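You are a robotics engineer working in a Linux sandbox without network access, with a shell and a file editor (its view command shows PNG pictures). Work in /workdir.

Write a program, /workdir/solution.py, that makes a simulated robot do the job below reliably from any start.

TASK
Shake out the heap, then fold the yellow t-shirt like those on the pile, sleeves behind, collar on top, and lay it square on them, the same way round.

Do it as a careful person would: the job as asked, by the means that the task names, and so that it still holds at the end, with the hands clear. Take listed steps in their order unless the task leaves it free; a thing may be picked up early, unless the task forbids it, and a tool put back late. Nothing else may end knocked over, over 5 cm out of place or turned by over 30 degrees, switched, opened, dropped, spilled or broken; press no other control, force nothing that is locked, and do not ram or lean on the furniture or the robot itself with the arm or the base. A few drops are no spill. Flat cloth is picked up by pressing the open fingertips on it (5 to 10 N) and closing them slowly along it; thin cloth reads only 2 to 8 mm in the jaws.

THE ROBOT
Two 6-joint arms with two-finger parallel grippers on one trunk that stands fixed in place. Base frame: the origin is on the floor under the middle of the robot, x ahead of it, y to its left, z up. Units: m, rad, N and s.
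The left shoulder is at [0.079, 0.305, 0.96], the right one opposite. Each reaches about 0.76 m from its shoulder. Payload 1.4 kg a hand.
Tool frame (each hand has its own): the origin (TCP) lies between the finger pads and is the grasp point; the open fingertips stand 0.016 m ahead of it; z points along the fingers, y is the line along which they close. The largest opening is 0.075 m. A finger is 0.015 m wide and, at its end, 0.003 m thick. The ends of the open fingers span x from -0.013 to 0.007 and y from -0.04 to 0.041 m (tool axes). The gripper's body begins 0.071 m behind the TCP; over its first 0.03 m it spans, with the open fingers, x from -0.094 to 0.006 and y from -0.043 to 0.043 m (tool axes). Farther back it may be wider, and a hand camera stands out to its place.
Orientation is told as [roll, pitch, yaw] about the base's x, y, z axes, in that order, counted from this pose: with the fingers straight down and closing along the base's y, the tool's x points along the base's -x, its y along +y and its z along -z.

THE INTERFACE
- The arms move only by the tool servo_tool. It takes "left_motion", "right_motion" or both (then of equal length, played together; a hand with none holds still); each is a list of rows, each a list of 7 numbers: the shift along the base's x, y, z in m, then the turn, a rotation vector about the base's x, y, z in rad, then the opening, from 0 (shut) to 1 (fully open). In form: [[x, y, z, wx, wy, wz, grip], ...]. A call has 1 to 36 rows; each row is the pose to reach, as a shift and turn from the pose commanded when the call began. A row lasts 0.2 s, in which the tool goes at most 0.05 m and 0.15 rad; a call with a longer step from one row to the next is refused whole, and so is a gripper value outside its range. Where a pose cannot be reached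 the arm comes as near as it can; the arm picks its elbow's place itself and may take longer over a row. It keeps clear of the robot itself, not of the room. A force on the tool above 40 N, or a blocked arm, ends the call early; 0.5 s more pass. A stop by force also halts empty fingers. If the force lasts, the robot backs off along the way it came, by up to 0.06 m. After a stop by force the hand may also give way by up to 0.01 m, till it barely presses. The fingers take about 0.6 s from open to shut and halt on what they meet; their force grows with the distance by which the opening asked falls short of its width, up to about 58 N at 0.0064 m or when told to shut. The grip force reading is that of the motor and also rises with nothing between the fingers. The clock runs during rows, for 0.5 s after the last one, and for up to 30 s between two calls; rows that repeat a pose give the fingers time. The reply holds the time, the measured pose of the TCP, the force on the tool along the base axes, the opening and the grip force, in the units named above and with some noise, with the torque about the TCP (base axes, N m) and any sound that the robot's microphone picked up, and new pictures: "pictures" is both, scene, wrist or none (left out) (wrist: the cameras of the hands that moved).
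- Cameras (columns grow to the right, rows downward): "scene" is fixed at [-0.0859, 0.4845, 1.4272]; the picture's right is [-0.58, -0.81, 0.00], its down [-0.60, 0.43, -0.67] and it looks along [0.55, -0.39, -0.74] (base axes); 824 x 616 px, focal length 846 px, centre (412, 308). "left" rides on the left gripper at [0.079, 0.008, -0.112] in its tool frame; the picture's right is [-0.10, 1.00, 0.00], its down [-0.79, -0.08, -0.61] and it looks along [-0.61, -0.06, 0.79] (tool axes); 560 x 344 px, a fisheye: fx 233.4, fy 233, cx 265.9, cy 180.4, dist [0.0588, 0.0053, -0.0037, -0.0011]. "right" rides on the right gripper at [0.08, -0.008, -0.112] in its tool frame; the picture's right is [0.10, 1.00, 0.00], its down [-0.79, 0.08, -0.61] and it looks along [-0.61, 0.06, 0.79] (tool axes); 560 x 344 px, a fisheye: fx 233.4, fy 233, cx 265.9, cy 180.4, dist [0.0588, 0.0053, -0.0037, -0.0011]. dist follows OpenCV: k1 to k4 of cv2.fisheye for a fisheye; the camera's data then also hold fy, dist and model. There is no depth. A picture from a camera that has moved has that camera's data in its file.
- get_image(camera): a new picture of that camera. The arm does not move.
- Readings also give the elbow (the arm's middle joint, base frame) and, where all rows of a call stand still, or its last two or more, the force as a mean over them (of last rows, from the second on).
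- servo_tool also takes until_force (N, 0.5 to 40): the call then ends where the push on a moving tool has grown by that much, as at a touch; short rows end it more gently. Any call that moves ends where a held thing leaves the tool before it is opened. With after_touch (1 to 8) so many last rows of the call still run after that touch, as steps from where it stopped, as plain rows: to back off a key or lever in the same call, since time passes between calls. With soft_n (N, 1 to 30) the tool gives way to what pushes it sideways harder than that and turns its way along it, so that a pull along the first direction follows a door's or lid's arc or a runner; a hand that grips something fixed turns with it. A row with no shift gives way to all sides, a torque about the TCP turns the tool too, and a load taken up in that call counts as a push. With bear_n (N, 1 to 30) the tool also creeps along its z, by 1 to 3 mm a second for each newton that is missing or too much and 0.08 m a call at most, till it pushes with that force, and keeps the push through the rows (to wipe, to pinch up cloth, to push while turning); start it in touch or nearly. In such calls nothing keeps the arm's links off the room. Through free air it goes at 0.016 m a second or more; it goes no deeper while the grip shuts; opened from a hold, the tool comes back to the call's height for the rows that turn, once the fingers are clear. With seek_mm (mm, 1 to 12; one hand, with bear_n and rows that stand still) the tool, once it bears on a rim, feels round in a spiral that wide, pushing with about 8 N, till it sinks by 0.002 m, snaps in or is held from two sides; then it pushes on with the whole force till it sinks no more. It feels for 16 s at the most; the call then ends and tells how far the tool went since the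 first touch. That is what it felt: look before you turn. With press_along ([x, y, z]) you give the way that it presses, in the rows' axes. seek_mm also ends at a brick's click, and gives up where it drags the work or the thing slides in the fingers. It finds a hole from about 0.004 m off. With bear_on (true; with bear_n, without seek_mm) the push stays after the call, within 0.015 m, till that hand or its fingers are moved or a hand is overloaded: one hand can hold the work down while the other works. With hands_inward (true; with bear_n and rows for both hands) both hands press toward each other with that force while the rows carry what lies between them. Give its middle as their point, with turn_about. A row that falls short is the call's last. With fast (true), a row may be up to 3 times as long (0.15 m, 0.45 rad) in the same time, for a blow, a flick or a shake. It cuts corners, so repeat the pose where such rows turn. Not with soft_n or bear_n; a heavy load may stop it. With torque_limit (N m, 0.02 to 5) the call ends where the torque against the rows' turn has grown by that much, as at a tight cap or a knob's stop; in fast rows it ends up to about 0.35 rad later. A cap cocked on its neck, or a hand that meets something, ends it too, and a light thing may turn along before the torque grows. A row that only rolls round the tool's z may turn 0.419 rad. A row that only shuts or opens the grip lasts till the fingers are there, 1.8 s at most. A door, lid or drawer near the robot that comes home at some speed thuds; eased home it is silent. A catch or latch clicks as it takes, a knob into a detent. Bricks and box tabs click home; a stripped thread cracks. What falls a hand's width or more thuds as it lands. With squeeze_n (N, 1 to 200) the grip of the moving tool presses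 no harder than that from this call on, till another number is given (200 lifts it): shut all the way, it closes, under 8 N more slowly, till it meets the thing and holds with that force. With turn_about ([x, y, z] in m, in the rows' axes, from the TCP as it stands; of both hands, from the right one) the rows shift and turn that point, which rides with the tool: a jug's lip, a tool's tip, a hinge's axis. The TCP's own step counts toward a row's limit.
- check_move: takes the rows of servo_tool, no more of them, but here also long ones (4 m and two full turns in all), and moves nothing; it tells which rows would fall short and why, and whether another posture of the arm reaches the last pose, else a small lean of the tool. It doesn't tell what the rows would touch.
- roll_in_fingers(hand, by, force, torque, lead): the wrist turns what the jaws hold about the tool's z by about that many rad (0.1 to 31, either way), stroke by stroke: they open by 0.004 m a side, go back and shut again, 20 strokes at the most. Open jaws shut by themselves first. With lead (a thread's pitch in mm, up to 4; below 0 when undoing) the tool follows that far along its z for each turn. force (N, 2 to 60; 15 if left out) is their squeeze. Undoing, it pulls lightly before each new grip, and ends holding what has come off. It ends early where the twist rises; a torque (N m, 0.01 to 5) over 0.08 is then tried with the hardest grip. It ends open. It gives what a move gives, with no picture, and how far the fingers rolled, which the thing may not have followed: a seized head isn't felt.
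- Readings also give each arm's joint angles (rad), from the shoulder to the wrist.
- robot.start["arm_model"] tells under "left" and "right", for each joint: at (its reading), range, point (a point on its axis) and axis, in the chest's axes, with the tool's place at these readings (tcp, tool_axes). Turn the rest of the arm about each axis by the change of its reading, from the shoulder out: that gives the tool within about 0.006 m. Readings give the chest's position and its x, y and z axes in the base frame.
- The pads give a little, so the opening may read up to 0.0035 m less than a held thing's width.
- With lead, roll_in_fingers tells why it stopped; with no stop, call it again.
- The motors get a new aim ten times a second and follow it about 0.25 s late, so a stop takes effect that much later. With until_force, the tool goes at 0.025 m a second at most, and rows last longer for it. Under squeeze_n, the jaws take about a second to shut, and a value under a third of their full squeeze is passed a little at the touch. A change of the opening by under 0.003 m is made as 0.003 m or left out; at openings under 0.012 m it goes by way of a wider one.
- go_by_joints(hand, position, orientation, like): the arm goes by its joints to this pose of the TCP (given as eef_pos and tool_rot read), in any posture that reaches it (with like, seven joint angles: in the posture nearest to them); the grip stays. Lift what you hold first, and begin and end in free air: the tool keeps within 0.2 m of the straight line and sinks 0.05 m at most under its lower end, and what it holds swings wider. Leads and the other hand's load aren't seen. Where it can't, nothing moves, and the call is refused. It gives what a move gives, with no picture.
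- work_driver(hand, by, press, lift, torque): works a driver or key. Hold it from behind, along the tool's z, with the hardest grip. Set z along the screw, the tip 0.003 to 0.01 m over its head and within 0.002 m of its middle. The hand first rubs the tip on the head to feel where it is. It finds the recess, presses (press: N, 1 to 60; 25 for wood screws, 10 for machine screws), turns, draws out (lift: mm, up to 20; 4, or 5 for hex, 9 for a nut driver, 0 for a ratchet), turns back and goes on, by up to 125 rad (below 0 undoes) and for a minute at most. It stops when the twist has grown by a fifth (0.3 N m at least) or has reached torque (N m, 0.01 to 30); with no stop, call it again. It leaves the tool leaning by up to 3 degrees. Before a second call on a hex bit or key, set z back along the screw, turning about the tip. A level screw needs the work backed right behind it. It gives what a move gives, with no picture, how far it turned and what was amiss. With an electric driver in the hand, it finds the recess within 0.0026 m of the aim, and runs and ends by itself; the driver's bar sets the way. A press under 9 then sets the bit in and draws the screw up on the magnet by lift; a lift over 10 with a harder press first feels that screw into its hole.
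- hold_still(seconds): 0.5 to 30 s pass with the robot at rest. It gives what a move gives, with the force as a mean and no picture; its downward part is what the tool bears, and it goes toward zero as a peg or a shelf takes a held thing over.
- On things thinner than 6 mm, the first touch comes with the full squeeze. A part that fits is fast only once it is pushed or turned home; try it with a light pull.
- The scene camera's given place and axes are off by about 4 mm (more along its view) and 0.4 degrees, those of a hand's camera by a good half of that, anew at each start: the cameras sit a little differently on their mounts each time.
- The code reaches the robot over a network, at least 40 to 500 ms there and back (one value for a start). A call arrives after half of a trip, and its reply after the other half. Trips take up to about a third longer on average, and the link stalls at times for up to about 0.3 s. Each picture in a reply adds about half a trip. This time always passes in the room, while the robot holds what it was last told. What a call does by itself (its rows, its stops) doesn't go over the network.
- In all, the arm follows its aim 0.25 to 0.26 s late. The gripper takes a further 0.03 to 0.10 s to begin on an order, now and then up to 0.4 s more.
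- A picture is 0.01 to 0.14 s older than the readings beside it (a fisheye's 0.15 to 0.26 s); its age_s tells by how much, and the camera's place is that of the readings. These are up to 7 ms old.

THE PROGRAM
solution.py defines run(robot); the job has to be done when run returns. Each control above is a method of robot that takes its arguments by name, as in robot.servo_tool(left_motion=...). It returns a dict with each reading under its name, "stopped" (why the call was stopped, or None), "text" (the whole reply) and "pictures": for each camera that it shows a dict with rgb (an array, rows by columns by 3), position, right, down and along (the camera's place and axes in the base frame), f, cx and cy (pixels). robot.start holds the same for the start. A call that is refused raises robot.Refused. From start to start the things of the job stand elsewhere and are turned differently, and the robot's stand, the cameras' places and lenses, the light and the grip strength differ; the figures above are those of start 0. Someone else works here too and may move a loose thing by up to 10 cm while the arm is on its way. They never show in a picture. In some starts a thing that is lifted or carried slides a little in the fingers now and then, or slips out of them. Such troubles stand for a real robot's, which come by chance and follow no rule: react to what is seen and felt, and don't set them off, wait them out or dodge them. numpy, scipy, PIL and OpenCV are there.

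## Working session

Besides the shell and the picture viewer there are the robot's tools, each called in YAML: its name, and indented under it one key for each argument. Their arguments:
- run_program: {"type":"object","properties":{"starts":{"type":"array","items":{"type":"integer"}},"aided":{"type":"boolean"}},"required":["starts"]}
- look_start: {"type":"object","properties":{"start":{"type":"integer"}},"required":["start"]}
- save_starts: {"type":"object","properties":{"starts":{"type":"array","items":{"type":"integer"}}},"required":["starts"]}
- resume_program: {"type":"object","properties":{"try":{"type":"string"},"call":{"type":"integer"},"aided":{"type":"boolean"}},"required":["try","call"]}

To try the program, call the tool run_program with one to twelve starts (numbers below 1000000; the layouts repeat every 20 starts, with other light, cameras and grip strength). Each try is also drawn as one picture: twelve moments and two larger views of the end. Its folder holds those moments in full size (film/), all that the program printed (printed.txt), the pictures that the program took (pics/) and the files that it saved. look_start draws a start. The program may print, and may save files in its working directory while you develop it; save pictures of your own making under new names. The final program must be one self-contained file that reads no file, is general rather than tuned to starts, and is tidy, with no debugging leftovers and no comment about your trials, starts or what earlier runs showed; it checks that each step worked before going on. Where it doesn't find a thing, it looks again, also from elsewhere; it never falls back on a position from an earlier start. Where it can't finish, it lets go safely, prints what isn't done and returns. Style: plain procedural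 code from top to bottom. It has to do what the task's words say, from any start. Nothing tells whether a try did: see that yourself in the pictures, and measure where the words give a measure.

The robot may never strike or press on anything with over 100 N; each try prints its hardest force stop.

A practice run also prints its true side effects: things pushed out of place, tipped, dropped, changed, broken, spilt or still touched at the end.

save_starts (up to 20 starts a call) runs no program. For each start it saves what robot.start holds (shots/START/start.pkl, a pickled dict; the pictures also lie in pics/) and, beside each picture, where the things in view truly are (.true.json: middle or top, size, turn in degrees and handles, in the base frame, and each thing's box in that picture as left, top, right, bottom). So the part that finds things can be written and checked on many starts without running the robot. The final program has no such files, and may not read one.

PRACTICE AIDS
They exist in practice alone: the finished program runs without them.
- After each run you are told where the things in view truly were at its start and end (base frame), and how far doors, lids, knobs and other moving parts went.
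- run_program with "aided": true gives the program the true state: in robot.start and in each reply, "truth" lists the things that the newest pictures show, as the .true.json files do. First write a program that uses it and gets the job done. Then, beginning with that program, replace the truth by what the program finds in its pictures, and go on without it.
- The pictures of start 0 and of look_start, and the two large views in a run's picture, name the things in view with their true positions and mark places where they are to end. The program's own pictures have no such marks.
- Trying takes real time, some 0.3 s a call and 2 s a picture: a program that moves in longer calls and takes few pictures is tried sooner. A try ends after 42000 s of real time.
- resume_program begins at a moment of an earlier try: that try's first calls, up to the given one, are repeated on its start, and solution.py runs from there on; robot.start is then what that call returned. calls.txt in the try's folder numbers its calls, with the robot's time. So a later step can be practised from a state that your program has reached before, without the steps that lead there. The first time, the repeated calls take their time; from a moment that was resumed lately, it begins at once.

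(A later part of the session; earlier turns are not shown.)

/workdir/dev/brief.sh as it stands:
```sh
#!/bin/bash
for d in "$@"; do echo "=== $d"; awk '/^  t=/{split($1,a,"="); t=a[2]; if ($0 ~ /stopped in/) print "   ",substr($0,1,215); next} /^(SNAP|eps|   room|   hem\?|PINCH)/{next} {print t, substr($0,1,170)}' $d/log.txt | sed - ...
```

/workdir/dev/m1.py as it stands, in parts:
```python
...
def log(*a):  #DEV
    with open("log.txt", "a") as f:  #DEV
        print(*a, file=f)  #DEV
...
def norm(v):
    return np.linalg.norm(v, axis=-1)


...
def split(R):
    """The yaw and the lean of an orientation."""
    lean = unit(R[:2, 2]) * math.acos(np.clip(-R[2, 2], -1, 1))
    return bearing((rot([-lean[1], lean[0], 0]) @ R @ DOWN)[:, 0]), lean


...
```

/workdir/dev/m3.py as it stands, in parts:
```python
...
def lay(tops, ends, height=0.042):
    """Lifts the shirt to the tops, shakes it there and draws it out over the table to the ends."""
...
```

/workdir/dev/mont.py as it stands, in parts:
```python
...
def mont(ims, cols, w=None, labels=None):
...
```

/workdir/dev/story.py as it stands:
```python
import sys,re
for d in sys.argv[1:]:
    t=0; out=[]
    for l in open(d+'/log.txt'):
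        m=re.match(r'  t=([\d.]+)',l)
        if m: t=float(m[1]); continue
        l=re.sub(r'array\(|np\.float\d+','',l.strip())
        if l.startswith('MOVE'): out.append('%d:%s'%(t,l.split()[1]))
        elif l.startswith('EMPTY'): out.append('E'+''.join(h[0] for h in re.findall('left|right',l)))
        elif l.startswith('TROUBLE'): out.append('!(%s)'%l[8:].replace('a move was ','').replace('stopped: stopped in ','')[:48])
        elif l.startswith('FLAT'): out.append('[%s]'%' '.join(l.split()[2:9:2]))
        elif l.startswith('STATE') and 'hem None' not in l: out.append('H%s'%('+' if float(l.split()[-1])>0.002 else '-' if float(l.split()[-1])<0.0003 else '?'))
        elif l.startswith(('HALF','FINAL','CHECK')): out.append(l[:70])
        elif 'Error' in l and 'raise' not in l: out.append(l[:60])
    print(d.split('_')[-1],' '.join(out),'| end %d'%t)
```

```bash
cd /workdir; for s in 61 63 65 66 67 68 71 72 73 76 79 82; do python3 dev/story.py runs/043_start$s | cut -c1-1100; ls runs/043_start$s | grep -v shot_ | tr '\n' ' '; echo; done
```

```text
start61 3:tip 29:tip H- 53:hem El H- [0.969 0.00 0.374 0.07] 89:hem H- [0.979 0.00 0.423 0.23] 116:tip 143:pair 166:pair El El El !(the fingers got no hold on the shirt) 191:tip 219:tip 245:pair H- 267:pair H- 291:hem Er Er H+ 325:change H- 358:hem H- [0.983 1.00 0.373 0.00] 388:shoulders El H- 416:hem H- [1.000 1.00 0.400 0.06] 442:corner 458:sleeve El El El !(the fingers got no hold on the shirt) 483:sleeve El El El !(the fingers got no hold on the shirt) 507:sleeve El El El !(the fingers got no hold on the shirt) 530:sleeve El El El !(the fingers got no hold on the shirt) 553:sleeve El El El !(the fingers got no hold on the shirt) 577:sleeve El El El !(the fingers got no hold on the shirt) !(a side would not stay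 folded) 603:tip 633:tip 657:pair 685:pair !(the shirt would not lie flat) | end 707
calls.txt film film.png log.txt pics printed.txt solution.py 
start63 3:tip 28:tip 53:pair 76:pair 101:pair !(row 5 (left hand): the force on the tool passed ) 117:tip 143:tip 169:pair H- 192:hem H- [0.909 1.00 0.357 0.00] 220:shoulders El 250:tip 279:tip 307:tip 333:pair 358:pair H- 381:hem El !(the shirt slipped out of the fingers) 418:tip 445:tip 471:tip El 505:tip 530:tip 553:tip 579:tip 603:tip 629:pair 651:pair !(row 6 (left hand): the force on the tool passed ) 663:tip !(the shirt would not lie flat) | end 688
calls.txt film film.png log.txt pics printed.txt solution.py 
start65 3:tip 39:tip El El 83:pair 110:pair 137:pair !(row 6 (left hand): the force on the tool passed ) 152:tip 181:tip 211:pair 239:pair H? 268:pair 296:pair !(row 13 (right hand): the held thing left the too) 321:tip 354:tip 385:pair El El H+ 426:change H- 470:hem H- [0.948 1.00 0.405 0.00] 507:shoulders Elr El H- 552:hem H- [1.000 1.00 0.426 0.54] 580:corner 601:sleeve El 627:tuck 648:corner 667:sleeve 688:half HALF [0.185 0.226] [-0.099  0.167] [0.087 0.393] 709:flip CHECK [0.087 0.09  0.103 0.103] [0.098 0.097 0.108 0.108] 731:tow CHECK [0.088 0.091 0.105 0.106] [0.103 0.099 0.109 0.109] 768:lay FINAL sizes [-0.008  0.003] edges [ 0.029 -0.04   0.012  0.006] out [0 | end 805
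calls.txt film film.png log.txt pics printed.txt solution.py 
start66 4:tip 34:tip 63:pair H- 91:hem H- [0.999 1.00 0.380 0.06] 125:hem H- [0.997 1.00 0.383 0.00] 156:shoulders H- 186:hem H- [1.000 1.00 0.395 0.15] 216:hem H- [1.000 1.00 0.405 0.09] 250:corner 271:sleeve 292:corner 314:sleeve 334:half HALF [0.213 0.22 ] [-0.103  0.14 ] [0.11  0.359] 355:flip CHECK [0.101 0.1   0.117 0.118] [0.106 0.102 0.125 0.119] 378:tow CHECK [0.101 0.102 0.117 0.116] [0.107 0.105 0.126 0.118] 411:lay FINAL sizes [0.021 0.026] edges [0.015 0.006 0.009 0.017] out [0.003 0 | end 448
calls.txt film film.png log.txt pics printed.txt solution.py 
start67 3:tip 31:tip 56:pair 81:pair H- 109:hem H+ 135:change El H- 181:hem H- [0.997 0.68 0.394 0.20] 212:hem H- [0.996 0.19 0.406 0.12] 240:hem H- [0.994 0.05 0.408 0.11] 268:hem H- [0.920 0.00 0.393 0.00] 298:tip El 336:pair H- 363:hem H- [0.854 1.00 0.323 0.00] 395:hem H- [0.860 1.00 0.324 0.00] 422:hem H- [0.929 0.06 0.345 0.23] 450:hem !(an arm fell short of its goal) H- 464:hem H- [0.984 1.00 0.385 0.00] 495:tip 524:tip 554:tip 581:pair 605:pair H- 634:hem El H- [1.000 1.00 0.409 0.33] 668:corner 687:sleeve 706:corner 725:sleeve 744:half HALF [0.188 0.217] [-0.094  0.147] [0.094 0.364] 765:flip CHECK [0.089 0.093 0.108 0.11 ] [0.099 0.097 0.115 0.113] 786:tow CHECK [0.089 0.091 0.105 0.105] [0.099 0.096 0.114 0.108] 818:lay FINAL sizes [ 0.001 -0.004] edges [ 0.016 -0.016 -0.003 -0.002] out [0 | end 852
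calls.txt film film.png log.txt pics printed.txt solution.py 
start68 3:tip 29:tip 54:pair Er H? 83:hem H+ 112:change H- 145:hem Elr H- [0.989 0.96 0.407 0.00] 179:shoulders El H- 209:hem Er H- [0.990 0.98 0.410 0.00] 238:hem H- [1.000 1.00 0.406 0.00] 264:hem H- [1.000 1.00 0.400 0.00] 287:tip 312:pair 336:pair Er 365:tip 389:tip 415:pair 440:pair H- 465:hem H+ 487:change H- 521:hem H- [0.991 1.00 0.375 0.03] 551:hem H- [0.998 1.00 0.402 0.16] 576:corner 593:sleeve 611:corner 627:sleeve 645:half HALF [0.207 0.22 ] [-0.115  0.147] [0.092 0.367] 661:flip CHECK [0.101 0.101 0.105 0.109] [0.108 0.107 0.119 0.112] 679:tow | end 690
log.txt pics printed.txt solution.py 
start71 3:tip 31:tip 59:pair 89:pair H- 115:hem H- [1.000 1.00 0.425 0.34] 141:corner 159:sleeve 177:tuck 195:corner 213:sleeve 231:half El HALF [0.192 0.222] [-0.093  0.178] [0.099 0.4  ] 255:flip CHECK [0.088 0.088 0.106 0.106] [0.097 0.098 0.114 0.11 ] 275:tow | end 287
log.txt pics printed.txt solution.py 
start72 4:tip 35:tip 65:pair El El 106:pair H- 138:pair Er 182:pair !(an arm fell short of its goal) 207:tip 242:tip El 279:pair 312:pair !(row 7 (right hand): the arm was blocked; the com) H- 344:hem H+ 371:change H- 409:hem !(an arm fell short of its goal) H- 430:tip 462:pair El 498:pair !(row 6 (left hand): the force on the tool passed ) 516:tip 548:tip El El 590:pair 619:pair El El H- 663:hem !(the shirt would not lie flat) | end 688
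calls.txt film film.png log.txt pics printed.txt solution.py 
start73 3:tip 38:tip El 76:pair Elr El 120:pair Er H- 161:hem H- [1.000 1.00 0.421 0.47] 188:corner 209:sleeve El 236:tuck 256:tuck El 283:corner 302:sleeve 322:half HALF [0.192 0.218] [-0.096  0.171] [0.096 0.389] 341:flip CHECK [0.091 0.094 0.116 0.116] [0.101 0.103 0.124 0.124] 365:tow CHECK [0.094 0.095 0.119 0.12 ] [0.108 0.105 0.128 0.122] 398:lay FINAL sizes [0.001 0.012] edges [ 0.037 -0.031  0.009  0.008] out [0.0 | end 436
calls.txt film film.png log.txt pics printed.txt solution.py 
start76 3:tip 30:tip 55:pair H? 81:hem H+ 108:change H- 142:hem H- [1.000 0.99 0.427 0.21] 174:corner 193:sleeve 210:corner El El 238:sleeve 257:half HALF [0.188 0.244] [-0.095  0.194] [0.094 0.438] 275:flip CHECK [0.08  0.089 0.108 0.114] [0.089 0.095 0.12  0.117] 294:tow | end 307
log.txt pics printed.txt solution.py 
start79 4:tip 35:tip 62:pair 88:pair H- 115:hem H- [1.000 1.00 0.399 0.23] 141:corner 159:sleeve El 182:corner 202:sleeve 219:half HALF [0.172 0.226] [-0.088  0.141] [0.084 0.367] 237:flip CHECK [0.084 0.088 0.113 0.114] [0.094 0.091 0.12  0.119] 255:tow CHECK [0.09  0.088 0.111 0.114] [0.096 0.096 0.118 0.118] 286:lay FINAL sizes [0.003 0.007] edges [ 0.03  -0.027 -0.004  0.022] out [0.0 354:tip 381:tip 409:pair H- 433:hem H+ 458:change El H- 495:hem H- [0.987 0.86 0.392 0.00] 524:shoulders H- 549:hem H- [1.000 1.00 0.403 0.35] 573:corner 591:sleeve El El 620:tuck 636:corner 656:sleeve 674:half HALF [0.189 0.22 ] [-0.094  0.144] [0.095 0.364] 691:flip CHECK [0.087 0.091 0.114 0.116] [0.101 0.095 0.122 0.123] 711:tow CHECK [0.087 0.09  0.111 0.114] [0.104 0.099 0.119 0.116] 741:lay FINAL sizes [0.001 0.006] edges [ 0.025 -0.027 -0.01   0.017] out [0.0 | end 773
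calls.txt film film.png log.txt pics printed.txt solution.py 
start82 3:tip 31:tip 58:pair H- 86:hem H- [0.966 0.58 0.356 0.34] 119:hem H- [0.969 0.77 0.358 0.00] 154:shoulders H- 181:hem H- [1.000 1.00 0.417 0.22] 206:corner 224:sleeve 244:corner 263:sleeve 282:half HALF [0.182 0.215] [-0.092  0.152] [0.09  0.367] 302:flip CHECK [0.094 0.092 0.118 0.119] [0.096 0.096 0.127 0.121] 322:tow !(refused: the controller broke the call off; the ) CHECK [0.095 0.093 0.113 0.112] [0.099 0.095 0.121 0.116] 354:lay FINAL sizes [0.023 0.039] edges [ 0.026 -0.001  0.012  0.026] out [0.0 437:tip 463:tip 489:pair H? 515:pair 544:pair 570:pair Er Er 610:tip 637:tip 665:pair !(the shirt would not lie flat) | end 686
calls.txt film film.png log.txt pics printed.txt solution.py 
```

```bash
cd /workdir; cat dev/final.py dev/lay.py; cat dev/story.py
```

```text
"""final.py cols runs... -> last lookout view in the believed pile frame, pile outline red, +2.5 cm orange"""
import sys; sys.path.insert(0,'/workdir/dev')
from lib2 import *
m=load('m1','m2',quiet=True); ims=[]; names=[]
def rect(cam,turn,fr,z,half=0.17,step=0.0008):
    st=np.arange(-half,half,step); pts=m.world(np.stack(np.meshgrid(-st,-st),-1),fr)
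    P=(np.dstack([pts,np.full(pts.shape[:2],z)])-cam['tcp'])@m.rot(cam['axes']@turn)+cam['tcp']
    pix=m.project(cam,P).astype(np.float32)
    return np.ascontiguousarray(cv2.remap(cam['rgb'],pix[...,0],pix[...,1],cv2.INTER_CUBIC)[...,::-1]), (lambda q:(int((half-q[0])/step),int((half-q[1])/step)))
if __name__=='__main__':
  for r in sys.argv[2:]:
    fs=sorted(glob.glob(r+'/shot_*_flipped.pkl')); ps=sorted(glob.glob(r+'/shot_*_left_pile.pkl'))
    if len(fs)<2: continue
    d=shot(fs[-1]); dp=shot(ps[-1]); cp=cam_of(m,dp); cam=cam_of(m,d)
    pile=m.find_folded(m.read_view([cp],m.PILE_Z-0.01),'pale')
    im,P=rect(cam,d['eps'],pile,0.79)
    cv2.rectangle(im,P((0.0945,0.1145)),P((-0.0945,-0.1145)),(0,0,255),1); cv2.rectangle(im,P((0.1195,0.1395)),P((-0.1195,-0.1395)),(255,0,0),1)
    ims.append(im); names.append(r.split('/')[-1])
  cv2.imwrite('/workdir/view/a.png',mont(ims,int(sys.argv[1]),None,names))
"""lay.py runs -> the folded shirt on its way to the pile"""
import sys; sys.path.insert(0,'/workdir/dev')
from lib2 import *
import final
m=final.m; ims=[]; names=[]
def add(cam,eps,fr,z,name,box=True):
    im,P=final.rect(cam,eps,fr,z,0.17,0.001)
    if box: cv2.rectangle(im,P((0.0945,0.1145)),P((-0.0945,-0.1145)),(0,0,255),1)
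    ims.append(im); names.append(name)
for r in sys.argv[1:]:
  pile=close=None
  for f in sorted(glob.glob(r+'/shot_*_left_*.pkl')):
    d=shot(f); cam=cam_of(m,d); p,R=d['pose']; tag=d['tag']
    if tag=='pile': pile=m.find_folded(m.read_view([cam],m.PILE_Z-0.01),'pale') or pile
    elif tag=='pileclose':
        c=m.colours(m.from_above(cam,m.PILE_Z-0.008)); close=m.fit_folded((c['pale']|c['blue'])*1.0-c['wood'],[pile],0.04)[1]; add(cam,np.zeros(3),close,m.PILE_Z-0.008,'close')
    elif tag in ('pinched','towing'):
        way=m.heading(m.split(R)[0]-np.pi/2); add(cam,np.zeros(3),(p[:2]+0.07*way,way),0.78,'%s %.1f'%(tag,1000*d['opening']),False)
    elif tag=='released': add(cam,np.zeros(3),close,0.797,tag)
    elif tag=='flipped':
        if m.azimuth('left',p)>1.0: add(cam,d['eps'],pile,0.797,'final')
        else:
            fr=m.find_folded(m.read_view([cam],0.755),'yellow')
            if fr: add(cam,d['eps'],fr,0.755,'table')
    elif tag=='after': add(cam,d['eps'],pile,0.775,tag)
cv2.imwrite('/workdir/view/a.png',mont(ims,5,None,names))
import sys,re
for d in sys.argv[1:]:
    t=0; out=[]
    for l in open(d+'/log.txt'):
        m=re.match(r'  t=([\d.]+)',l)
        if m: t=float(m[1]); continue
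        l=re.sub(r'array\(|np\.float\d+','',l.strip())
        if l.startswith('MOVE'): out.append('%d:%s'%(t,l.split()[1]))
        elif l.startswith('EMPTY'): out.append('E'+''.join(h[0] for h in re.findall('left|right',l)))
        elif l.startswith('TROUBLE'): out.append('!(%s)'%l[8:].replace('a move was ','').replace('stopped: stopped in ','')[:48])
        elif l.startswith('FLAT'): out.append('[%s]'%' '.join(l.split()[2:9:2]))
        elif l.startswith('STATE') and 'hem None' not in l: out.append('H%s'%('+' if float(l.split()[-1])>0.002 else '-' if float(l.split()[-1])<0.0003 else '?'))
        elif l.startswith(('HALF','FINAL','CHECK')): out.append(l[:70])
        elif 'Error' in l and 'raise' not in l: out.append(l[:60])
    print(d.split('_')[-1],' '.join(out),'| end %d'%t)
```

```bash
cd /workdir; python3 dev/final.py 4 runs/043_start{65,66,67,73,79,82} && cp view/a.png view/b.png; for s in 65 66 67 73 79 82; do echo == $s; grep -E "^(PILE|FINAL|MISFIT)" runs/043_start$s/log.txt | sed 's/array//g; s/np.float64//g' | cut -c1-330; done
```

```text
== 65
PILE (([-0.033,  0.634]), ([0.825, 0.565])) close (([-0.038,  0.637]), ([0.825, 0.565])) 0.6184939 true {'name': 'folded white t-shirt', 'centre': [-0.007, 0.622, 0.771], 'size': [0.189, 0.229, 0.021], 'yaw': -57.0, 'tilt': 0, 'foot_top_z': [0.761, 0.782]}
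FINAL sizes [-0.008  0.003] edges [ 0.029 -0.04   0.012  0.006] out [0.004 0.008 0.016 0.002] turn 0.20 print 0.012
MISFIT 1.80
== 66
PILE (([0.024, 0.63 ]), ([0.406, 0.914])) close (([0.032, 0.628]), ([0.406, 0.914])) 0.80042255 true {'name': 'folded white t-shirt', 'centre': [0.026, 0.636, 0.771], 'size': [0.189, 0.229, 0.021], 'yaw': -26.0, 'tilt': 0, 'foot_top_z': [0.761, 0.782]}
FINAL sizes [0.021 0.026] edges [0.015 0.006 0.009 0.017] out [0.003 0.002 0.013 0.005] turn -0.01 print 0.004
MISFIT 1.15
== 67
PILE (([0.082, 0.622]), ([0.845, 0.535])) close (([0.071, 0.625]), ([0.845, 0.535])) 0.5539198 true {'name': 'folded white t-shirt', 'centre': [0.07, 0.641, 0.771], 'size': [0.189, 0.229, 0.021], 'yaw': -58.0, 'tilt': 0, 'foot_top_z': [0.761, 0.782]}
FINAL sizes [ 0.001 -0.004] edges [ 0.016 -0.016 -0.003 -0.002] out [0.002 0.006 0.008 0.002] turn 0.00 print 0.016
MISFIT 0.80
== 73
PILE (([0.007, 0.675]), ([0.798, 0.603])) close (([0.001, 0.681]), ([0.798, 0.603])) 0.70237166 true {'name': 'folded white t-shirt', 'centre': [0.04, 0.641, 0.771], 'size': [0.189, 0.229, 0.021], 'yaw': -53.0, 'tilt': 0, 'foot_top_z': [0.761, 0.782]}
FINAL sizes [0.001 0.012] edges [ 0.037 -0.031  0.009  0.008] out [0.012 0.003 0.013 0.003] turn 0.10 print 0.006
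MISFIT 1.69
== 79
PILE (([0.036, 0.558]), ([0.969, 0.245])) close (([0.03 , 0.557]), ([0.969, 0.245])) 0.6252953 true {'name': 'folded white t-shirt', 'centre': [0.042, 0.565, 0.771], 'size': [0.189, 0.229, 0.021], 'yaw': -75.0, 'tilt': 0, 'foot_top_z': [0.761, 0.782]}
FINAL sizes [0.003 0.007] edges [ 0.03  -0.027 -0.004  0.022] out [0.007 0.014 0.006 0.004] turn 0.22 print -0.001
MISFIT 1.45
PILE (([0.036, 0.559]), ([0.967, 0.254])) close (([0.029, 0.555]), ([0.967, 0.254])) 0.6503459 true {'name': 'folded white t-shirt', 'centre': [0.043, 0.565, 0.771], 'size': [0.189, 0.229, 0.021], 'yaw': -75.0, 'tilt': 0, 'foot_top_z': [0.761, 0.782]}
FINAL sizes [0.001 0.006] edges [ 0.025 -0.027 -0.01   0.017] out [0.011 0.009 0.012 0.004] turn 0.10 print 0.022
MISFIT 1.21
== 82
PILE (([0.02 , 0.562]), ([0.736, 0.677])) close (([0.02 , 0.562]), ([0.736, 0.677])) 0.6841227 true {'name': 'folded white t-shirt', 'centre': [0.011, 0.572, 0.771], 'size': [0.189, 0.229, 0.021], 'yaw': -47.0, 'tilt': 0, 'foot_top_z': [0.761, 0.782]}
FINAL sizes [0.023 0.039] edges [ 0.026 -0.001  0.012  0.026] out [0.005 0.022 0.009 0.041] turn 0.03 print 0.001
MISFIT 2.38
```

View /workdir/view/b.png

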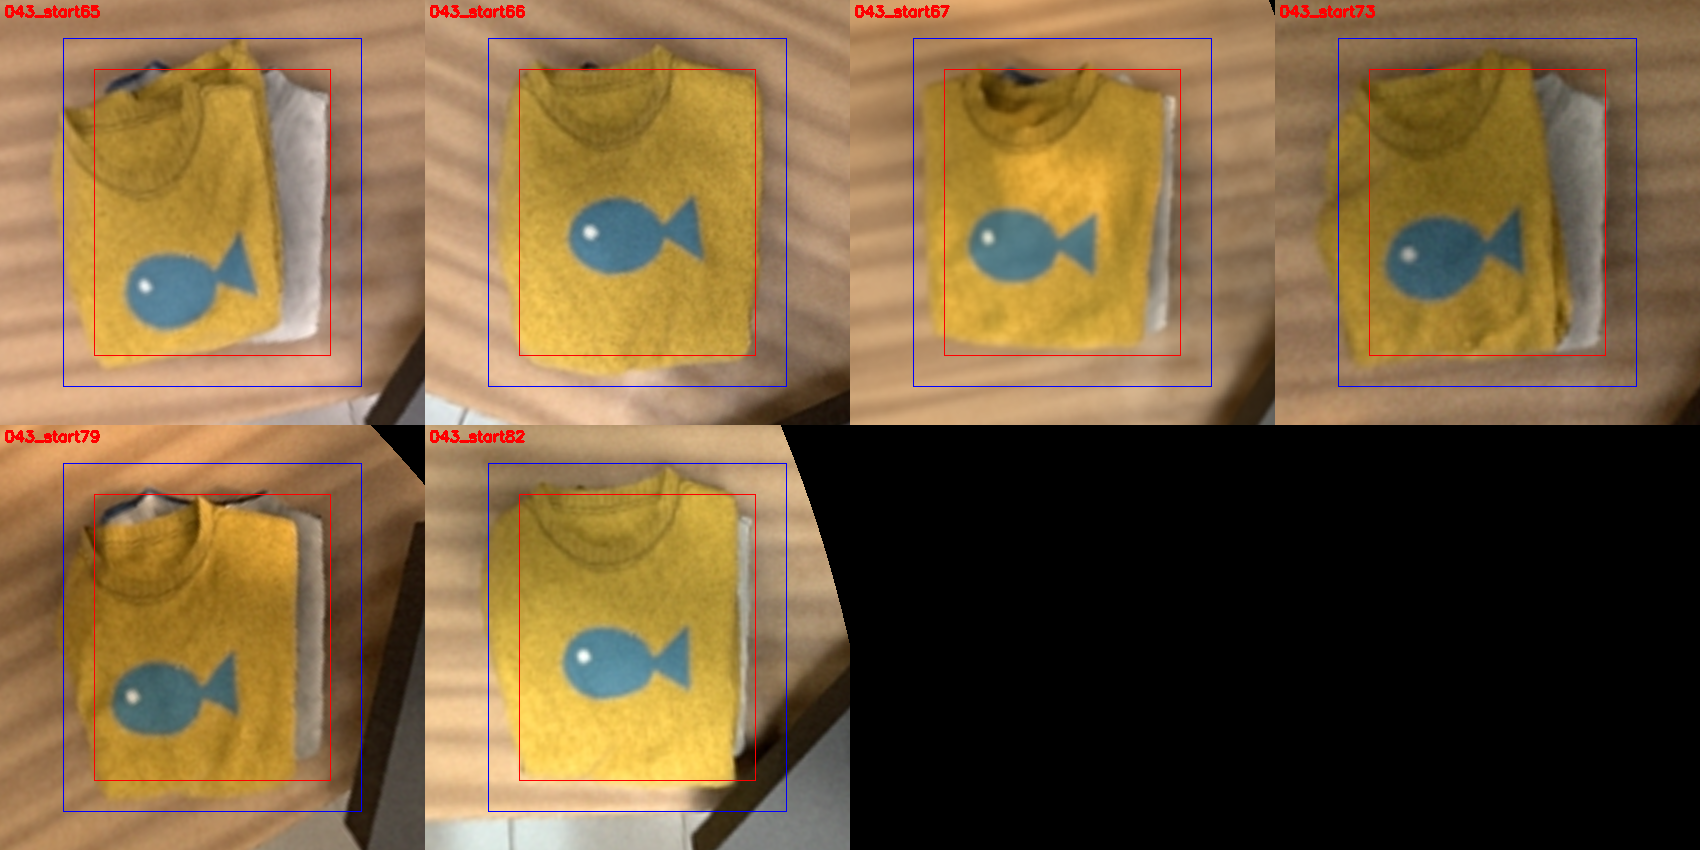

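```bash
cd /workdir; python3 - <<'E'
import re
s=open('dev/lay.py').read()
s=s.replace("mont(ims,5,None,names)","mont(ims,int(os.environ.get('C',5)),None,names)").replace("import final\n","import final,os\n")
open('dev/lay.py','w').write(s)
E
C=9 python3 dev/lay.py runs/043_start{65,67,73,66}; python3 -c "
import cv2; a=cv2.imread('view/a.png'); print(a.shape); cv2.imwrite('view/b.png',cv2.resize(a,None,fx=0.65,fy=0.65,interpolation=cv2.INTER_AREA))"; for s in 65 73; do echo == $s; awk '/MOVE lay/{f=1} f' runs/043_start$s/log.txt | sed 's/array//g; s/np.float64//g' | grep -v folded | cut -c1-250 | head -32; done
```

```text
(1360, 3060, 3)
== 65
MOVE lay
PINCH left (([0.333, 0.442]), ([ 0.994, -0.109])) (1.4356507823219362, ([ 0.019, -0.566])) r 0.320 opening 0.070
  t=772.6 (8s) left to [0.348 0.439 0.82 ] y1.4 [ 0.  -0.6] err [-0.     0.    -0.001] [ 0.01  -0.002 -0.014] F [-0.9, -0.4, 2.4] open 0.0699   
shift left [-0.004 -0.002] agree 0.98
eps [-0.014  0.066  0.004]
  t=775.1 (28s) left to [0.344 0.437 0.758] y1.4 [ 0.  -0.6] err [ 0.    -0.     0.003] [-0.016 -0.003  0.003] F [-2.5, -2.7, 5.3] open 0.0699   
  t=776.9 (60s) left to [0.379 0.433 0.758] y1.4 [ 0.  -0.6] err [-0.003 -0.003  0.006] [-0.031  0.011  0.01 ] F [-4.7, -1.9, 6.0] open 0.0083   
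SNAP 102 pinched left [[0.51, 0.46, 0.754], [0.537, 0.354, 0.764], [0.474, 0.428, 0.758], [0.488, 0.414, 0.753]] [0.532, 0.452, 0.759] 0.22 0.79
  t=780.5 (97s) left to [0.44  0.422 1.003] y1.3 [ 0.3 -0.6] err [-0.002  0.001 -0.003] [-0.001  0.015  0.001] F [0.1, 0.4, -3.2] open 0.0077   
SNAP 103 towing left [[0.458, 0.471, 0.819], [0.472, 0.383, 0.782], [0.458, 0.431, 0.887], [0.446, 0.426, 0.872]] [0.499, 0.447, 0.84] 0.1 1.017
  t=785.8 (139s) left to [0.065 0.678 0.993] y2.1 [0.5 0.1] err [ 0.003 -0.002  0.003] [ 0.011 -0.018 -0.009] F [0.3, -1.3, -1.0] open 0.0075   
SNAP 104 towing left [[0.027, 0.742, 0.83], [0.102, 0.708, 0.776], [0.063, 0.704, 0.888], [0.058, 0.696, 0.873]] [0.065, 0.753, 0.847] 0.1 1.033
  t=789.5 (97s) left to [-0.085  0.581  0.82 ] y2.1 [ 0.6 -0.2] err [0.    0.001 0.   ] [-0.001  0.002  0.008] F [0.6, 0.6, 2.3] open 0.0075   
SNAP 105 towing left [[0.002, 0.715, 0.787], [0.109, 0.677, 0.805], [0.003, 0.656, 0.792], [0.014, 0.652, 0.787]] [0.028, 0.713, 0.807] 0.22 0.838
  t=793.1 (69s) left to [-0.129  0.581  0.946] y2.1 [0.3 0. ] err [ 0.     0.001 -0.003] [-0.003 -0.001 -0.006] F [0.2, -2.0, -2.5] open 0.0244   
SNAP 106 released left [[0.002, 0.715, 0.787], [0.109, 0.678, 0.804], [0.002, 0.656, 0.792], [0.014, 0.652, 0.787]] [0.028, 0.715, 0.806] 0.24 0.823
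  t=800.9 (100s) left to [-0.138  0.635  0.868] y2.2 [0. 0.] err [-0.    -0.001  0.   ] [ 0.002 -0.001  0.009] F [1.4, -1.6, -2.6] open 0.0244   
FOLDED pale (([-0.033,  0.633]), ([0.825, 0.565])) score 0.84 print [ 0.004 -0.035] 0.0031479999999999998
  t=805.3 (13s) left to [-0.03   0.649  1.251] y-2.5 [-0.2  0.7] err [-0.002  0.001  0.001] [-0.003  0.008 -0.01 ] F [0.0, -1.0, -3.5] open 0.007   
  t=805.3 (13s) right to [ 0.38 -0.23  0.98] y0.3 [0. 0.] err [-0.    -0.    -0.001] [-0.001  0.005 -0.002] F [5.4, 1.6, 0.7] open 0.0079   
SNAP 107 flipped left [[0.002, 0.715, 0.787], [0.109, 0.678, 0.804], [0.002, 0.656, 0.793], [0.014, 0.653, 0.787]] [0.027, 0.715, 0.806] 0.25 0.824
FOLDED yellow (([-0.044,  0.654]), ([0.697, 0.717])) score 0.69 print [ 0.012 -0.059] 0.003084
FINAL sizes [-0.008  0.003] edges [ 0.029 -0.04   0.012  0.006] out [0.004 0.008 0.016 0.002] turn 0.20 print 0.012
MISFIT 1.80
== 73
MOVE lay
PINCH left (([0.342, 0.432]), ([0.997, 0.077])) (1.6215134751040055, ([ 0.123, -0.553])) r 0.325 opening 0.070
  t=403.0 (8s) left to [0.357 0.432 0.82 ] y1.6 [ 0.1 -0.6] err [ 0.002 -0.001 -0.002] [ 0.004  0.003 -0.003] F [-0.8, -0.6, 2.1] open 0.0699   
shift left [-0.006  0.006] agree 0.98
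eps [-0.019  0.072  0.043]
  t=405.5 (39s) left to [0.351 0.438 0.758] y1.6 [ 0.1 -0.6] err [-0.002 -0.001  0.003] [-0.001  0.     0.001] F [-2.9, -3.4, 4.6] open 0.0699   
  t=406.6 (47s) left to [0.351 0.438 0.755] y1.6 [ 0.1 -0.6] err [-0.001 -0.001  0.004] [-0.007 -0.002 -0.   ] F [-2.6, -3.9, 5.2] open 0.0696   
  t=408.4 (105s) left to [0.386 0.441 0.755] y1.6 [ 0.1 -0.6] err [-0.005 -0.003  0.007] [-0.029  0.01  -0.001] F [0.8, 3.8, 3.2] open 0.0078   
SNAP 54 pinched left [[0.549, 0.559, 0.75], [0.52, 0.407, 0.755], [0.464, 0.441, 0.762], [0.5, 0.464, 0.753]] [0.565, 0.451, 0.742] 0.25 0.785
  t=412.0 (145s) left to [0.447 0.442 1.001] y1.5 [ 0.4 -0.5] err [-0.003  0.002 -0.003] [0.005 0.016 0.004] F [0.0, 0.2, -2.9] open 0.0074   
SNAP 55 towing left [[0.466, 0.531, 0.786], [0.476, 0.424, 0.822], [0.465, 0.46, 0.893], [0.44, 0.464, 0.84]] [0.497, 0.452, 0.801] 0.11 1.013
  t=417.3 (319s) left to [0.114 0.735 1.028] y2.2 [0.6 0.2] err [-0.    -0.002  0.005] [ 0.016 -0.008 -0.022] F [1.9, -7.3, -3.4] open 0.007   
SNAP 56 towing left [[0.053, 0.819, 0.837], [0.14, 0.757, 0.852], [0.117, 0.761, 0.93], [0.09, 0.75, 0.878]] [0.131, 0.789, 0.838] 0.12 1.052
  t=421.3 (254s) left to [-0.055  0.613  0.825] y2.1 [ 0.6 -0.2] err [ 0.003 -0.001  0.   ] [-0.006 -0.002  0.012] F [4.1, -5.2, 2.1] open 0.007   
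SNAP 57 towing left [[-0.016, 0.758, 0.742], [0.097, 0.687, 0.791], [0.019, 0.672, 0.808], [0.016, 0.687, 0.785]] [0.098, 0.742, 0.783] 0.23 0.841
  t=424.8 (86s) left to [-0.097  0.609  0.951] y2.1 [0.3 0. ] err [ 0.001  0.002 -0.005] [-0.002 -0.006 -0.003] F [-6.7, 8.1, 1.2] open 0.0252   
SNAP 58 released left [[-0.016, 0.758, 0.742], [0.097, 0.688, 0.79], [0.019, 0.672, 0.808], [0.016, 0.688, 0.785]] [0.098, 0.743, 0.783] 0.25 0.83
  t=432.6 (138s) left to [-0.112  0.664  0.868] y2.2 [0. 0.] err [-0.001 -0.001  0.001] [-0.003  0.007  0.009] F [2.0, -1.5, -1.9] open 0.0252   
FOLDED pale (([0.007, 0.676]), ([0.798, 0.603])) score 0.87 print [ 0.    -0.037] 0.0033799999999999998
  t=436.7 (11s) left to [0.017 0.657 1.251] y-2.6 [-0.1  0.8] err [-0.003  0.002  0.005] [-0.003  0.01  -0.008] F [-1.0, 0.7, 3.7] open 0.0081   
  t=436.7 (11s) right to [ 0.38 -0.23  0.98] y0.3 [0. 0.] err [-0.001 -0.001 -0.   ] [-0.005  0.    -0.003] F [2.7, 1.5, 1.7] open 0.007   
SNAP 59 flipped left [[-0.016, 0.758, 0.742], [0.097, 0.688, 0.79], [0.019, 0.672, 0.808], [0.016, 0.688, 0.785]] [0.097, 0.743, 0.783] 0.26 0.824
FOLDED yellow (([-0.01 ,  0.698]), ([0.733, 0.68 ])) score 0.78 print [ 0.006 -0.033] 0.0037719999999999997
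FINAL sizes [0.001 0.012] edges [ 0.037 -0.031  0.009  0.008] out [0.012 0.003 0.013 0.003] turn 0.10 print 0.006
MISFIT 1.69
```

View /workdir/view/b.png

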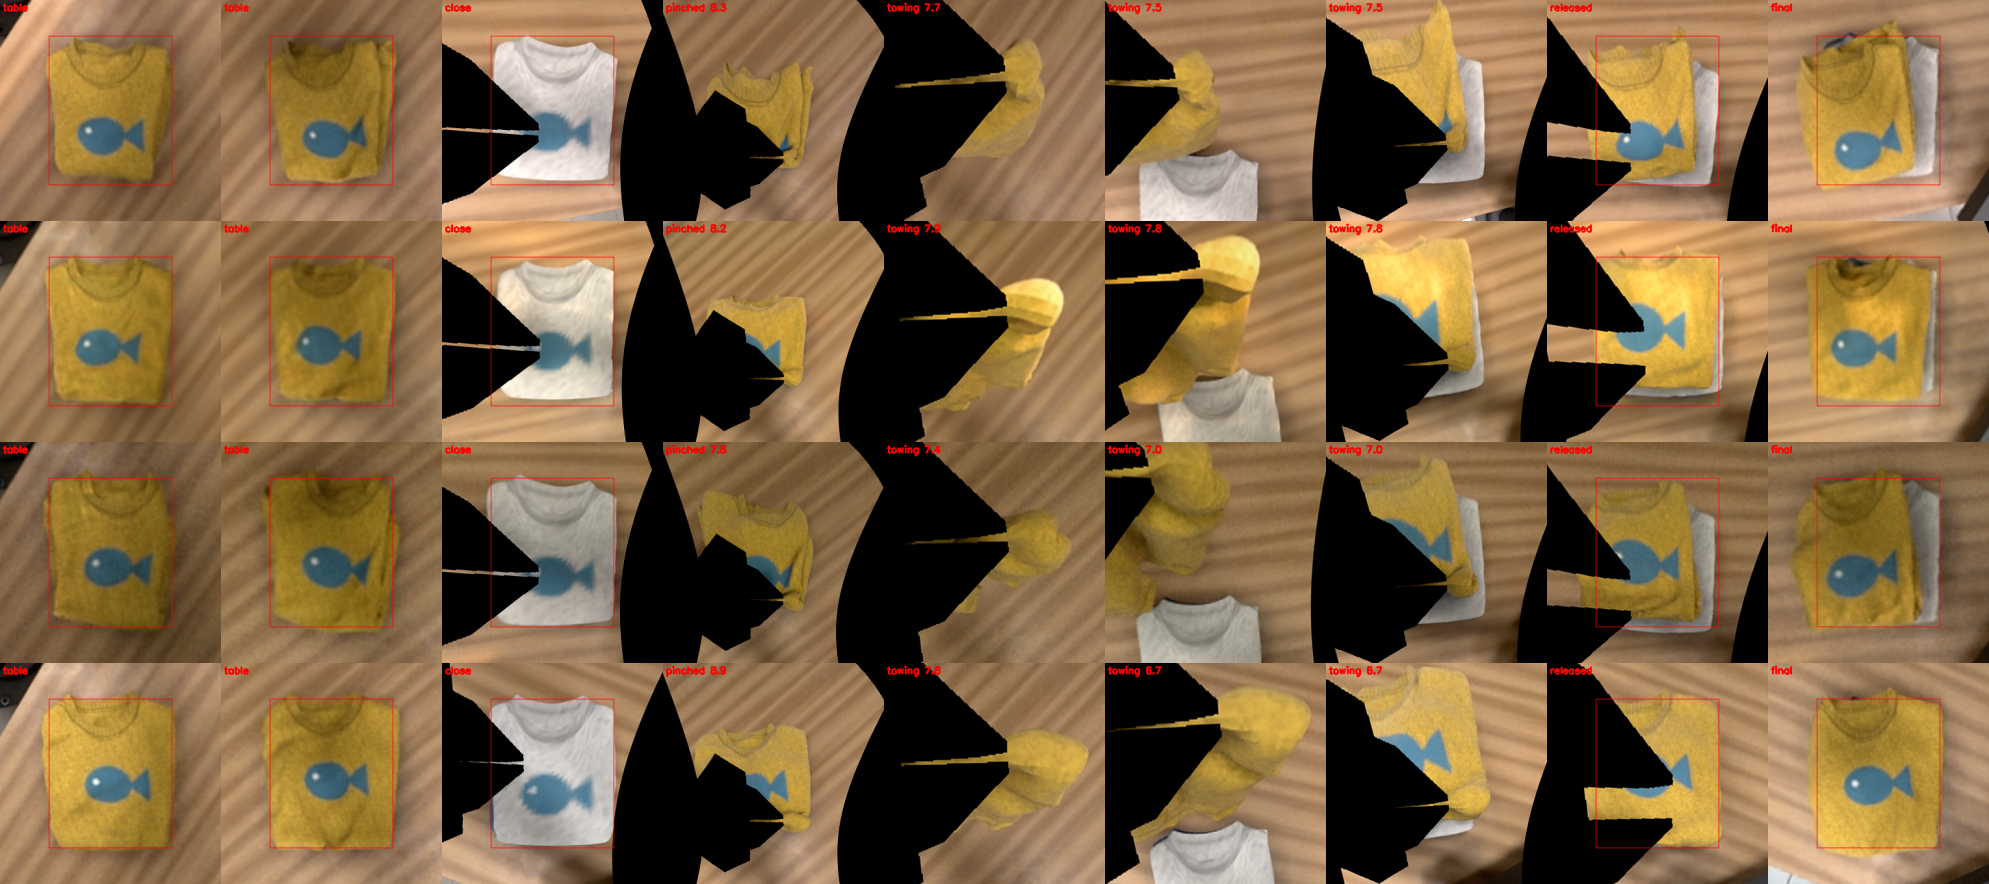

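```bash
cd /workdir; for s in 63 65 72; do echo == $s; grep -B7 -E "^TROUBLE.*(force on|blocked|fell short)" runs/043_start$s/log.txt | sed 's/array//g; s/np.float64//g' | grep -v -E "folded|^eps|room|^SNAP" | cut -c1-270; done
```

```text
== 63
  t=107.8 (11s) left to [0.256 0.256 0.816] y-1.0 [ 0.1 -0. ] err [-0.005  0.001 -0.001] [0.006 0.003 0.011] F [2.6, -0.7, 1.3] open 0.0455   
  t=107.8 (11s) right to [0.581 0.06  0.817] y0.6 [0.5 0.5] err [-0.003 -0.004 -0.001] [-0.012 -0.003 -0.002] F [0.7, 0.6, -0.1] open 0.0455   
shift left [ 0.002 -0.004] agree 0.97
shift right [0.008 0.004] agree 0.86
  t=110.2 (24s) left to [0.258 0.252 0.752] y-1.0 [ 0.2 -0.1] err [0.002 0.001 0.007] [0.007 0.004 0.001] F [1.8, -2.0, 14.1] open 0.0455 stopped in row 5 (left hand): the force on the tool passed its limit at 47 N (the readings are from after the stop); the commanded p
  t=110.2 (24s) right to [0.591 0.065 0.755] y0.7 [0.5 0.5] err [0.002 0.002 0.011] [ 0.002 -0.004 -0.006] F [-1.1, -0.3, 3.0] open 0.0455 stopped in row 5 (left hand): the force on the tool passed its limit at 47 N (the readings are from after the stop); the commanded 
TROUBLE a move was stopped: stopped in row 5 (left hand): the force on the tool passed its limit at 47 N (the readings are from after the stop); the commanded pose is now the measured one
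--
  t=655.7 (10s) left to [0.268 0.233 0.818] y1.5 [ 0.1 -0.1] err [-0.     0.001 -0.   ] [-0.002  0.     0.007] F [0.1, -1.6, 2.4] open 0.0459   
  t=655.7 (10s) right to [ 0.5   -0.021  0.817] y0.1 [0.2 0.1] err [-0.004 -0.    -0.003] [-0.011  0.009  0.01 ] F [6.3, 3.6, -0.2] open 0.0462   
shift left [0.002 0.006] agree 0.98
shift right [-0.     0.016] agree 0.98
  t=658.6 (68s) left to [0.27  0.239 0.753] y1.7 [ 0.1 -0.1] err [-0.002 -0.001  0.006] [-0.018  0.013 -0.004] F [0.1, 0.8, 0.6] open 0.0459 stopped in row 6 (left hand): the force on the tool passed its limit at 47 N (the readings are from after the stop); the commande
  t=658.6 (68s) right to [ 0.5   -0.005  0.753] y0.1 [0.3 0.1] err [0.004 0.001 0.009] [ 0.014 -0.008 -0.002] F [-3.4, -2.2, 3.4] open 0.0462 stopped in row 6 (left hand): the force on the tool passed its limit at 47 N (the readings are from after the stop); the command
TROUBLE a move was stopped: stopped in row 6 (left hand): the force on the tool passed its limit at 47 N (the readings are from after the stop); the commanded pose is now the measured one
== 65
  t=142.4 (12s) left to [0.272 0.257 0.818] y1.6 [ 0.1 -0.1] err [-0.002  0.002  0.001] [-0.003  0.001  0.006] F [-0.6, 0.6, 2.6] open 0.0458   
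  t=142.4 (12s) right to [0.583 0.055 0.817] y0.4 [0.6 0.4] err [-0.001 -0.003  0.004] [-0.006 -0.004  0.01 ] F [0.6, 0.2, 2.0] open 0.0461   
shift left [-0.     0.006] agree 0.98
shift right [0.01  0.006] agree 0.87
  t=146.2 (55s) left to [0.272 0.263 0.753] y1.8 [ 0.1 -0.1] err [ 0.001 -0.003  0.007] [-0.022 -0.    -0.018] F [0.7, 1.1, 3.0] open 0.0458 stopped in row 6 (left hand): the force on the tool passed its limit at 49 N (the readings are from after the stop); the commande
  t=146.2 (55s) right to [0.593 0.061 0.755] y0.4 [0.7 0.4] err [0.006 0.005 0.006] [ 0.022 -0.028  0.   ] F [-3.6, -2.3, 1.7] open 0.0461 stopped in row 6 (left hand): the force on the tool passed its limit at 49 N (the readings are from after the stop); the commanded 
TROUBLE a move was stopped: stopped in row 6 (left hand): the force on the tool passed its limit at 49 N (the readings are from after the stop); the commanded pose is now the measured one
== 72
  t=193.5 (44s) right to [0.264 0.231 0.755] y2.0 [-0.1  0.5] err [0.001 0.001 0.012] [0.005 0.006 0.003] F [-4.6, -11.1, 16.2] open 0.046   
  t=194.6 (31s) right to [0.264 0.231 0.762] y2.0 [-0.1  0.5] err [0.001 0.002 0.007] [0.011 0.004 0.004] F [-4.6, -10.7, 7.6] open 0.0459   
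  t=195.6 (34s) left to [0.668 0.391 0.761] y0.3 [0.6 0.3] err [0.001 0.001 0.005] [ 0.007 -0.003  0.006] F [5.3, 0.1, 8.0] open 0.0453   
  t=197.9 (79s) left to [0.661 0.413 0.761] y0.3 [0.6 0.3] err [ 0.009 -0.001  0.006] [ 0.005 -0.043  0.004] F [8.7, 0.1, 4.1] open 0.0026   
  t=197.9 (79s) right to [0.286 0.239 0.762] y2.0 [-0.1  0.5] err [0.    0.007 0.008] [0.031 0.004 0.001] F [-1.7, -4.7, 5.6] open 0.0022   
  t=199.4 (52s) left to [0.314 0.504 1.21 ] y1.2 [0.5 0.6] err [ 0.354 -0.09  -0.368] [ 0.165  0.215 -0.677] F [11.2, 2.0, -0.3] open 0.0025   
  t=199.4 (52s) right to [0.206 0.096 1.21 ] y2.9 [0.2 0.6] err [ 0.08   0.15  -0.382] [-0.063  0.714 -0.599] F [2.7, 7.2, -1.5] open 0.0022  ['row 2 (row 2: the arm would meet the other arm; short by 0.02 m and 0.035 rad)'] 
TROUBLE an arm fell short of its goal
--
  t=329.7 (210s) left to [0.317 0.513 1.21 ] y-0.3 [0.6 0.4] err [0.    0.    0.005] [ 0.003 -0.003  0.001] F [-2.5, -1.3, -5.8] open 0.0022   
  t=329.7 (210s) right to [0.203 0.087 1.21 ] y0.0 [0.2 0.7] err [-0.004  0.006  0.003] [ 0.005 -0.001 -0.002] F [-1.3, -3.9, -5.5] open 0.0017   
  t=333.6 (246s) left to [0.657 0.423 0.782] y-0.3 [0.6 0.1] err [ 0.006  0.004 -0.   ] [ 0.023 -0.016 -0.011] F [-10.4, -1.6, 3.2] open 0.0022   
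  t=333.6 (246s) right to [ 0.543 -0.003  0.782] y0.0 [0.2 0.5] err [ 0.007 -0.005  0.   ] [-0.002 -0.004 -0.016] F [-11.3, -3.4, 0.5] open 0.0016   
  t=335.8 (96s) left to [0.651 0.417 0.901] y-0.3 [0.7 0.1] err [-0.005  0.    -0.059] [-0.012  0.066  0.002] F [-7.6, -1.8, -1.5] open 0.0352 stopped in row 7 (right hand): the arm was blocked; the commanded pose is now the measured one  
  t=335.8 (96s) right to [ 0.557 -0.035  0.901] y0.0 [0.2 0.6] err [-0.023 -0.001 -0.072] [-0.038  0.152  0.03 ] F [-4.2, -0.8, -2.1] open 0.0347 stopped in row 7 (right hand): the arm was blocked; the commanded pose is now the measured one  
TROUBLE a move was stopped: stopped in row 7 (right hand): the arm was blocked; the commanded pose is now the measured one
--
  t=415.9 (15s) left to [0.306 0.151 0.817] y-0.6 [ 0.2 -0. ] err [-0.001 -0.     0.002] [-0.001  0.005  0.01 ] F [1.0, 0.2, 1.6] open 0.0403   
  t=415.9 (15s) right to [0.519 0.007 0.818] y2.4 [ 0.2 -0. ] err [0.003 0.    0.003] [ 0.014 -0.     0.004] F [-8.9, -7.4, 1.0] open 0.0401   
shift left [-0.   -0.01] agree 0.98
shift right [-0.006  0.01 ] agree 0.99
  t=418.5 (15s) left to [0.306 0.141 0.752] y-0.6 [ 0.2 -0. ] err [0.001 0.001 0.017] [-0.003 -0.005 -0.005] F [-2.3, 1.9, 3.6] open 0.0403   
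  t=418.5 (15s) right to [0.513 0.017 0.755] y2.5 [ 0.3 -0.1] err [ 0.003 -0.004  0.045] [ 0.024  0.02  -0.049] F [-0.4, -0.2, 1.8] open 0.0401  ['row 2 (row 2: the arm would meet the other arm; short by 0.011 m and 0.052 rad)'] 
TROUBLE an arm fell short of its goal
--
  t=505.7 (15s) left to [0.231 0.21  0.816] y-1.3 [0.1 0. ] err [-0.003 -0.001  0.   ] [ 0.002 -0.     0.014] F [-1.0, 0.8, 2.7] open 0.0456   
  t=505.7 (15s) right to [ 0.509 -0.018  0.817] y0.7 [0.2 0.2] err [-0.001 -0.003  0.003] [ 0.002 -0.002 -0.001] F [-7.5, -4.6, -0.1] open 0.046   
shift left [ 0.004 -0.006] agree 0.98
shift right [-0.004  0.012] agree 0.98
  t=509.1 (63s) left to [0.235 0.203 0.752] y-1.3 [ 0.1 -0.1] err [0.001 0.    0.008] [0.017 0.003 0.001] F [-0.9, 0.3, 14.8] open 0.0455 stopped in row 6 (left hand): the force on the tool passed its limit at 46 N (the readings are from after the stop); the commanded p
  t=509.1 (63s) right to [ 0.505 -0.006  0.753] y0.7 [0.2 0.2] err [0.001 0.    0.01 ] [ 0.001 -0.002  0.004] F [-2.5, -1.3, 2.6] open 0.046 stopped in row 6 (left hand): the force on the tool passed its limit at 46 N (the readings are from after the stop); the commande
TROUBLE a move was stopped: stopped in row 6 (left hand): the force on the tool passed its limit at 46 N (the readings are from after the stop); the commanded pose is now the measured one
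```

```bash
cd /workdir; cat > /tmp/t40.py <<'E'
import re,glob,numpy as np
pat=re.compile(r'  t=([\d.]+) \(\d+s\) (left|right) to \[([^\]]*)\] y(\S+) \[([^\]]*)\] err \[([^\]]*)\] \[([^\]]*)\] F \[([^\]]*)\] open (\S+)(.*)')
rows=[]
for d in sorted(glob.glob('runs/04[23]_*')):
    L=open(d+'/log.txt').read().split('\n'); move=None
    for i,l in enumerate(L):
        if l.startswith('MOVE'): move=l.split()[1]
        if l.startswith('eps'):
            t0=None
            for l2 in L[i+1:i+3]:
                m=pat.match(l2)
                if not m: break
                if t0 and m[1]!=t0: break
                t0=m[1]
                p=np.array(m[3].split(),float); e=np.array(m[6].split(),float); F=np.array(m[8].split(','),float); lean=np.array(m[5].split(),float)
                b=np.array([0.06,0.3 if m[2]=='left' else -0.3])
                rows.append((d[5:],move,m[2],np.linalg.norm(p[:2]-b),np.linalg.norm(lean),p[2],e[2],F[2],'passed' in m[10] and m[2] in m[10]))
r=np.array([x[3] for x in rows]); e=np.array([x[6] for x in rows]); F=np.array([x[7] for x in rows]); st=np.array([x[8] for x in rows])
for a,b in ((0,0.2),(0.2,0.23),(0.23,0.26),(0.26,0.3),(0.3,0.35),(0.35,0.4),(0.4,0.45),(0.45,0.5),(0.5,0.55),(0.55,0.6),(0.6,0.8)):
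    k=(r>=a)&(r<b)&~st
    if k.sum()<3: print(a,b,k.sum(), st[(r>=a)&(r<b)].sum()); continue
    A=np.column_stack([e[k],np.ones(k.sum())]); c=np.linalg.lstsq(A,F[k],rcond=None)[0]
    print(a,b,k.sum(),'stops',st[(r>=a)&(r<b)].sum(),'err mm',np.round(1000*np.percentile(e[k],[10,50,90]),1),'F',np.round(np.percentile(F[k],[10,50,90,100]),1),'k %.0f F0 %.1f'%tuple(c))
print([x for x in rows if x[8]])
E
python3 /tmp/t40.py
```

```text
0 0.2 2 0
0.2 0.23 31 stops 4 err mm [3. 5. 7.] F [ 7.  17.6 23.9 29.6] k -248 F0 18.2
0.23 0.26 29 stops 0 err mm [2.8 5.  6.2] F [11.5 19.8 27.6 33.7] k 2250 F0 9.0
0.26 0.3 115 stops 0 err mm [3. 5. 7.] F [ 9.7 18.6 25.8 29.3] k -381 F0 20.2
0.3 0.35 84 stops 0 err mm [3. 6. 7.] F [ 8.8 15.8 21.3 29.2] k 1854 F0 5.2
0.35 0.4 53 stops 0 err mm [4. 6. 7.] F [ 8.  13.6 19.5 22.7] k 1486 F0 5.1
0.4 0.45 55 stops 0 err mm [6. 7. 9.] F [ 9.1 11.9 15.3 18.6] k -67 F0 12.5
0.45 0.5 119 stops 0 err mm [ 4.  7. 10.] F [ 5.9 11.5 17.2 23.2] k -162 F0 12.8
0.5 0.55 163 stops 0 err mm [ 4.  7. 10.] F [ 6.4 10.8 16.2 22.3] k 54 F0 10.5
0.55 0.6 91 stops 0 err mm [ 1.  7. 12.] F [ 2.1 10.  16.7 22.7] k 450 F0 6.3
0.6 0.8 59 stops 0 err mm [ 4.  9. 12.] F [ 3.9 12.  15.8 18.6] k 833 F0 4.1
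[('043_start63', 'pair', 'left', np.float64(0.20373512215619574), np.float64(0.223606797749979), np.float64(0.752), np.float64(0.007), np.float64(14.1), True), ('043_start63', 'pair', 'left', np.float64(0.218680131699247), np.float64(0.14142135623730953), np.float64(0.753), np.float64(0.006), np.float64(0.6), True), ('043_start65', 'pair', 'left', np.float64(0.2152045538551636), np.float64(0.14142135623730953), np.float64(0.753), np.float64(0.007), np.float64(3.0), True), ('043_start72', 'pair', 'left', np.float64(0.20008498194517246), np.float64(0.14142135623730953), np.float64(0.752), np.float64(0.008), np.float64(14.8), True)]
```

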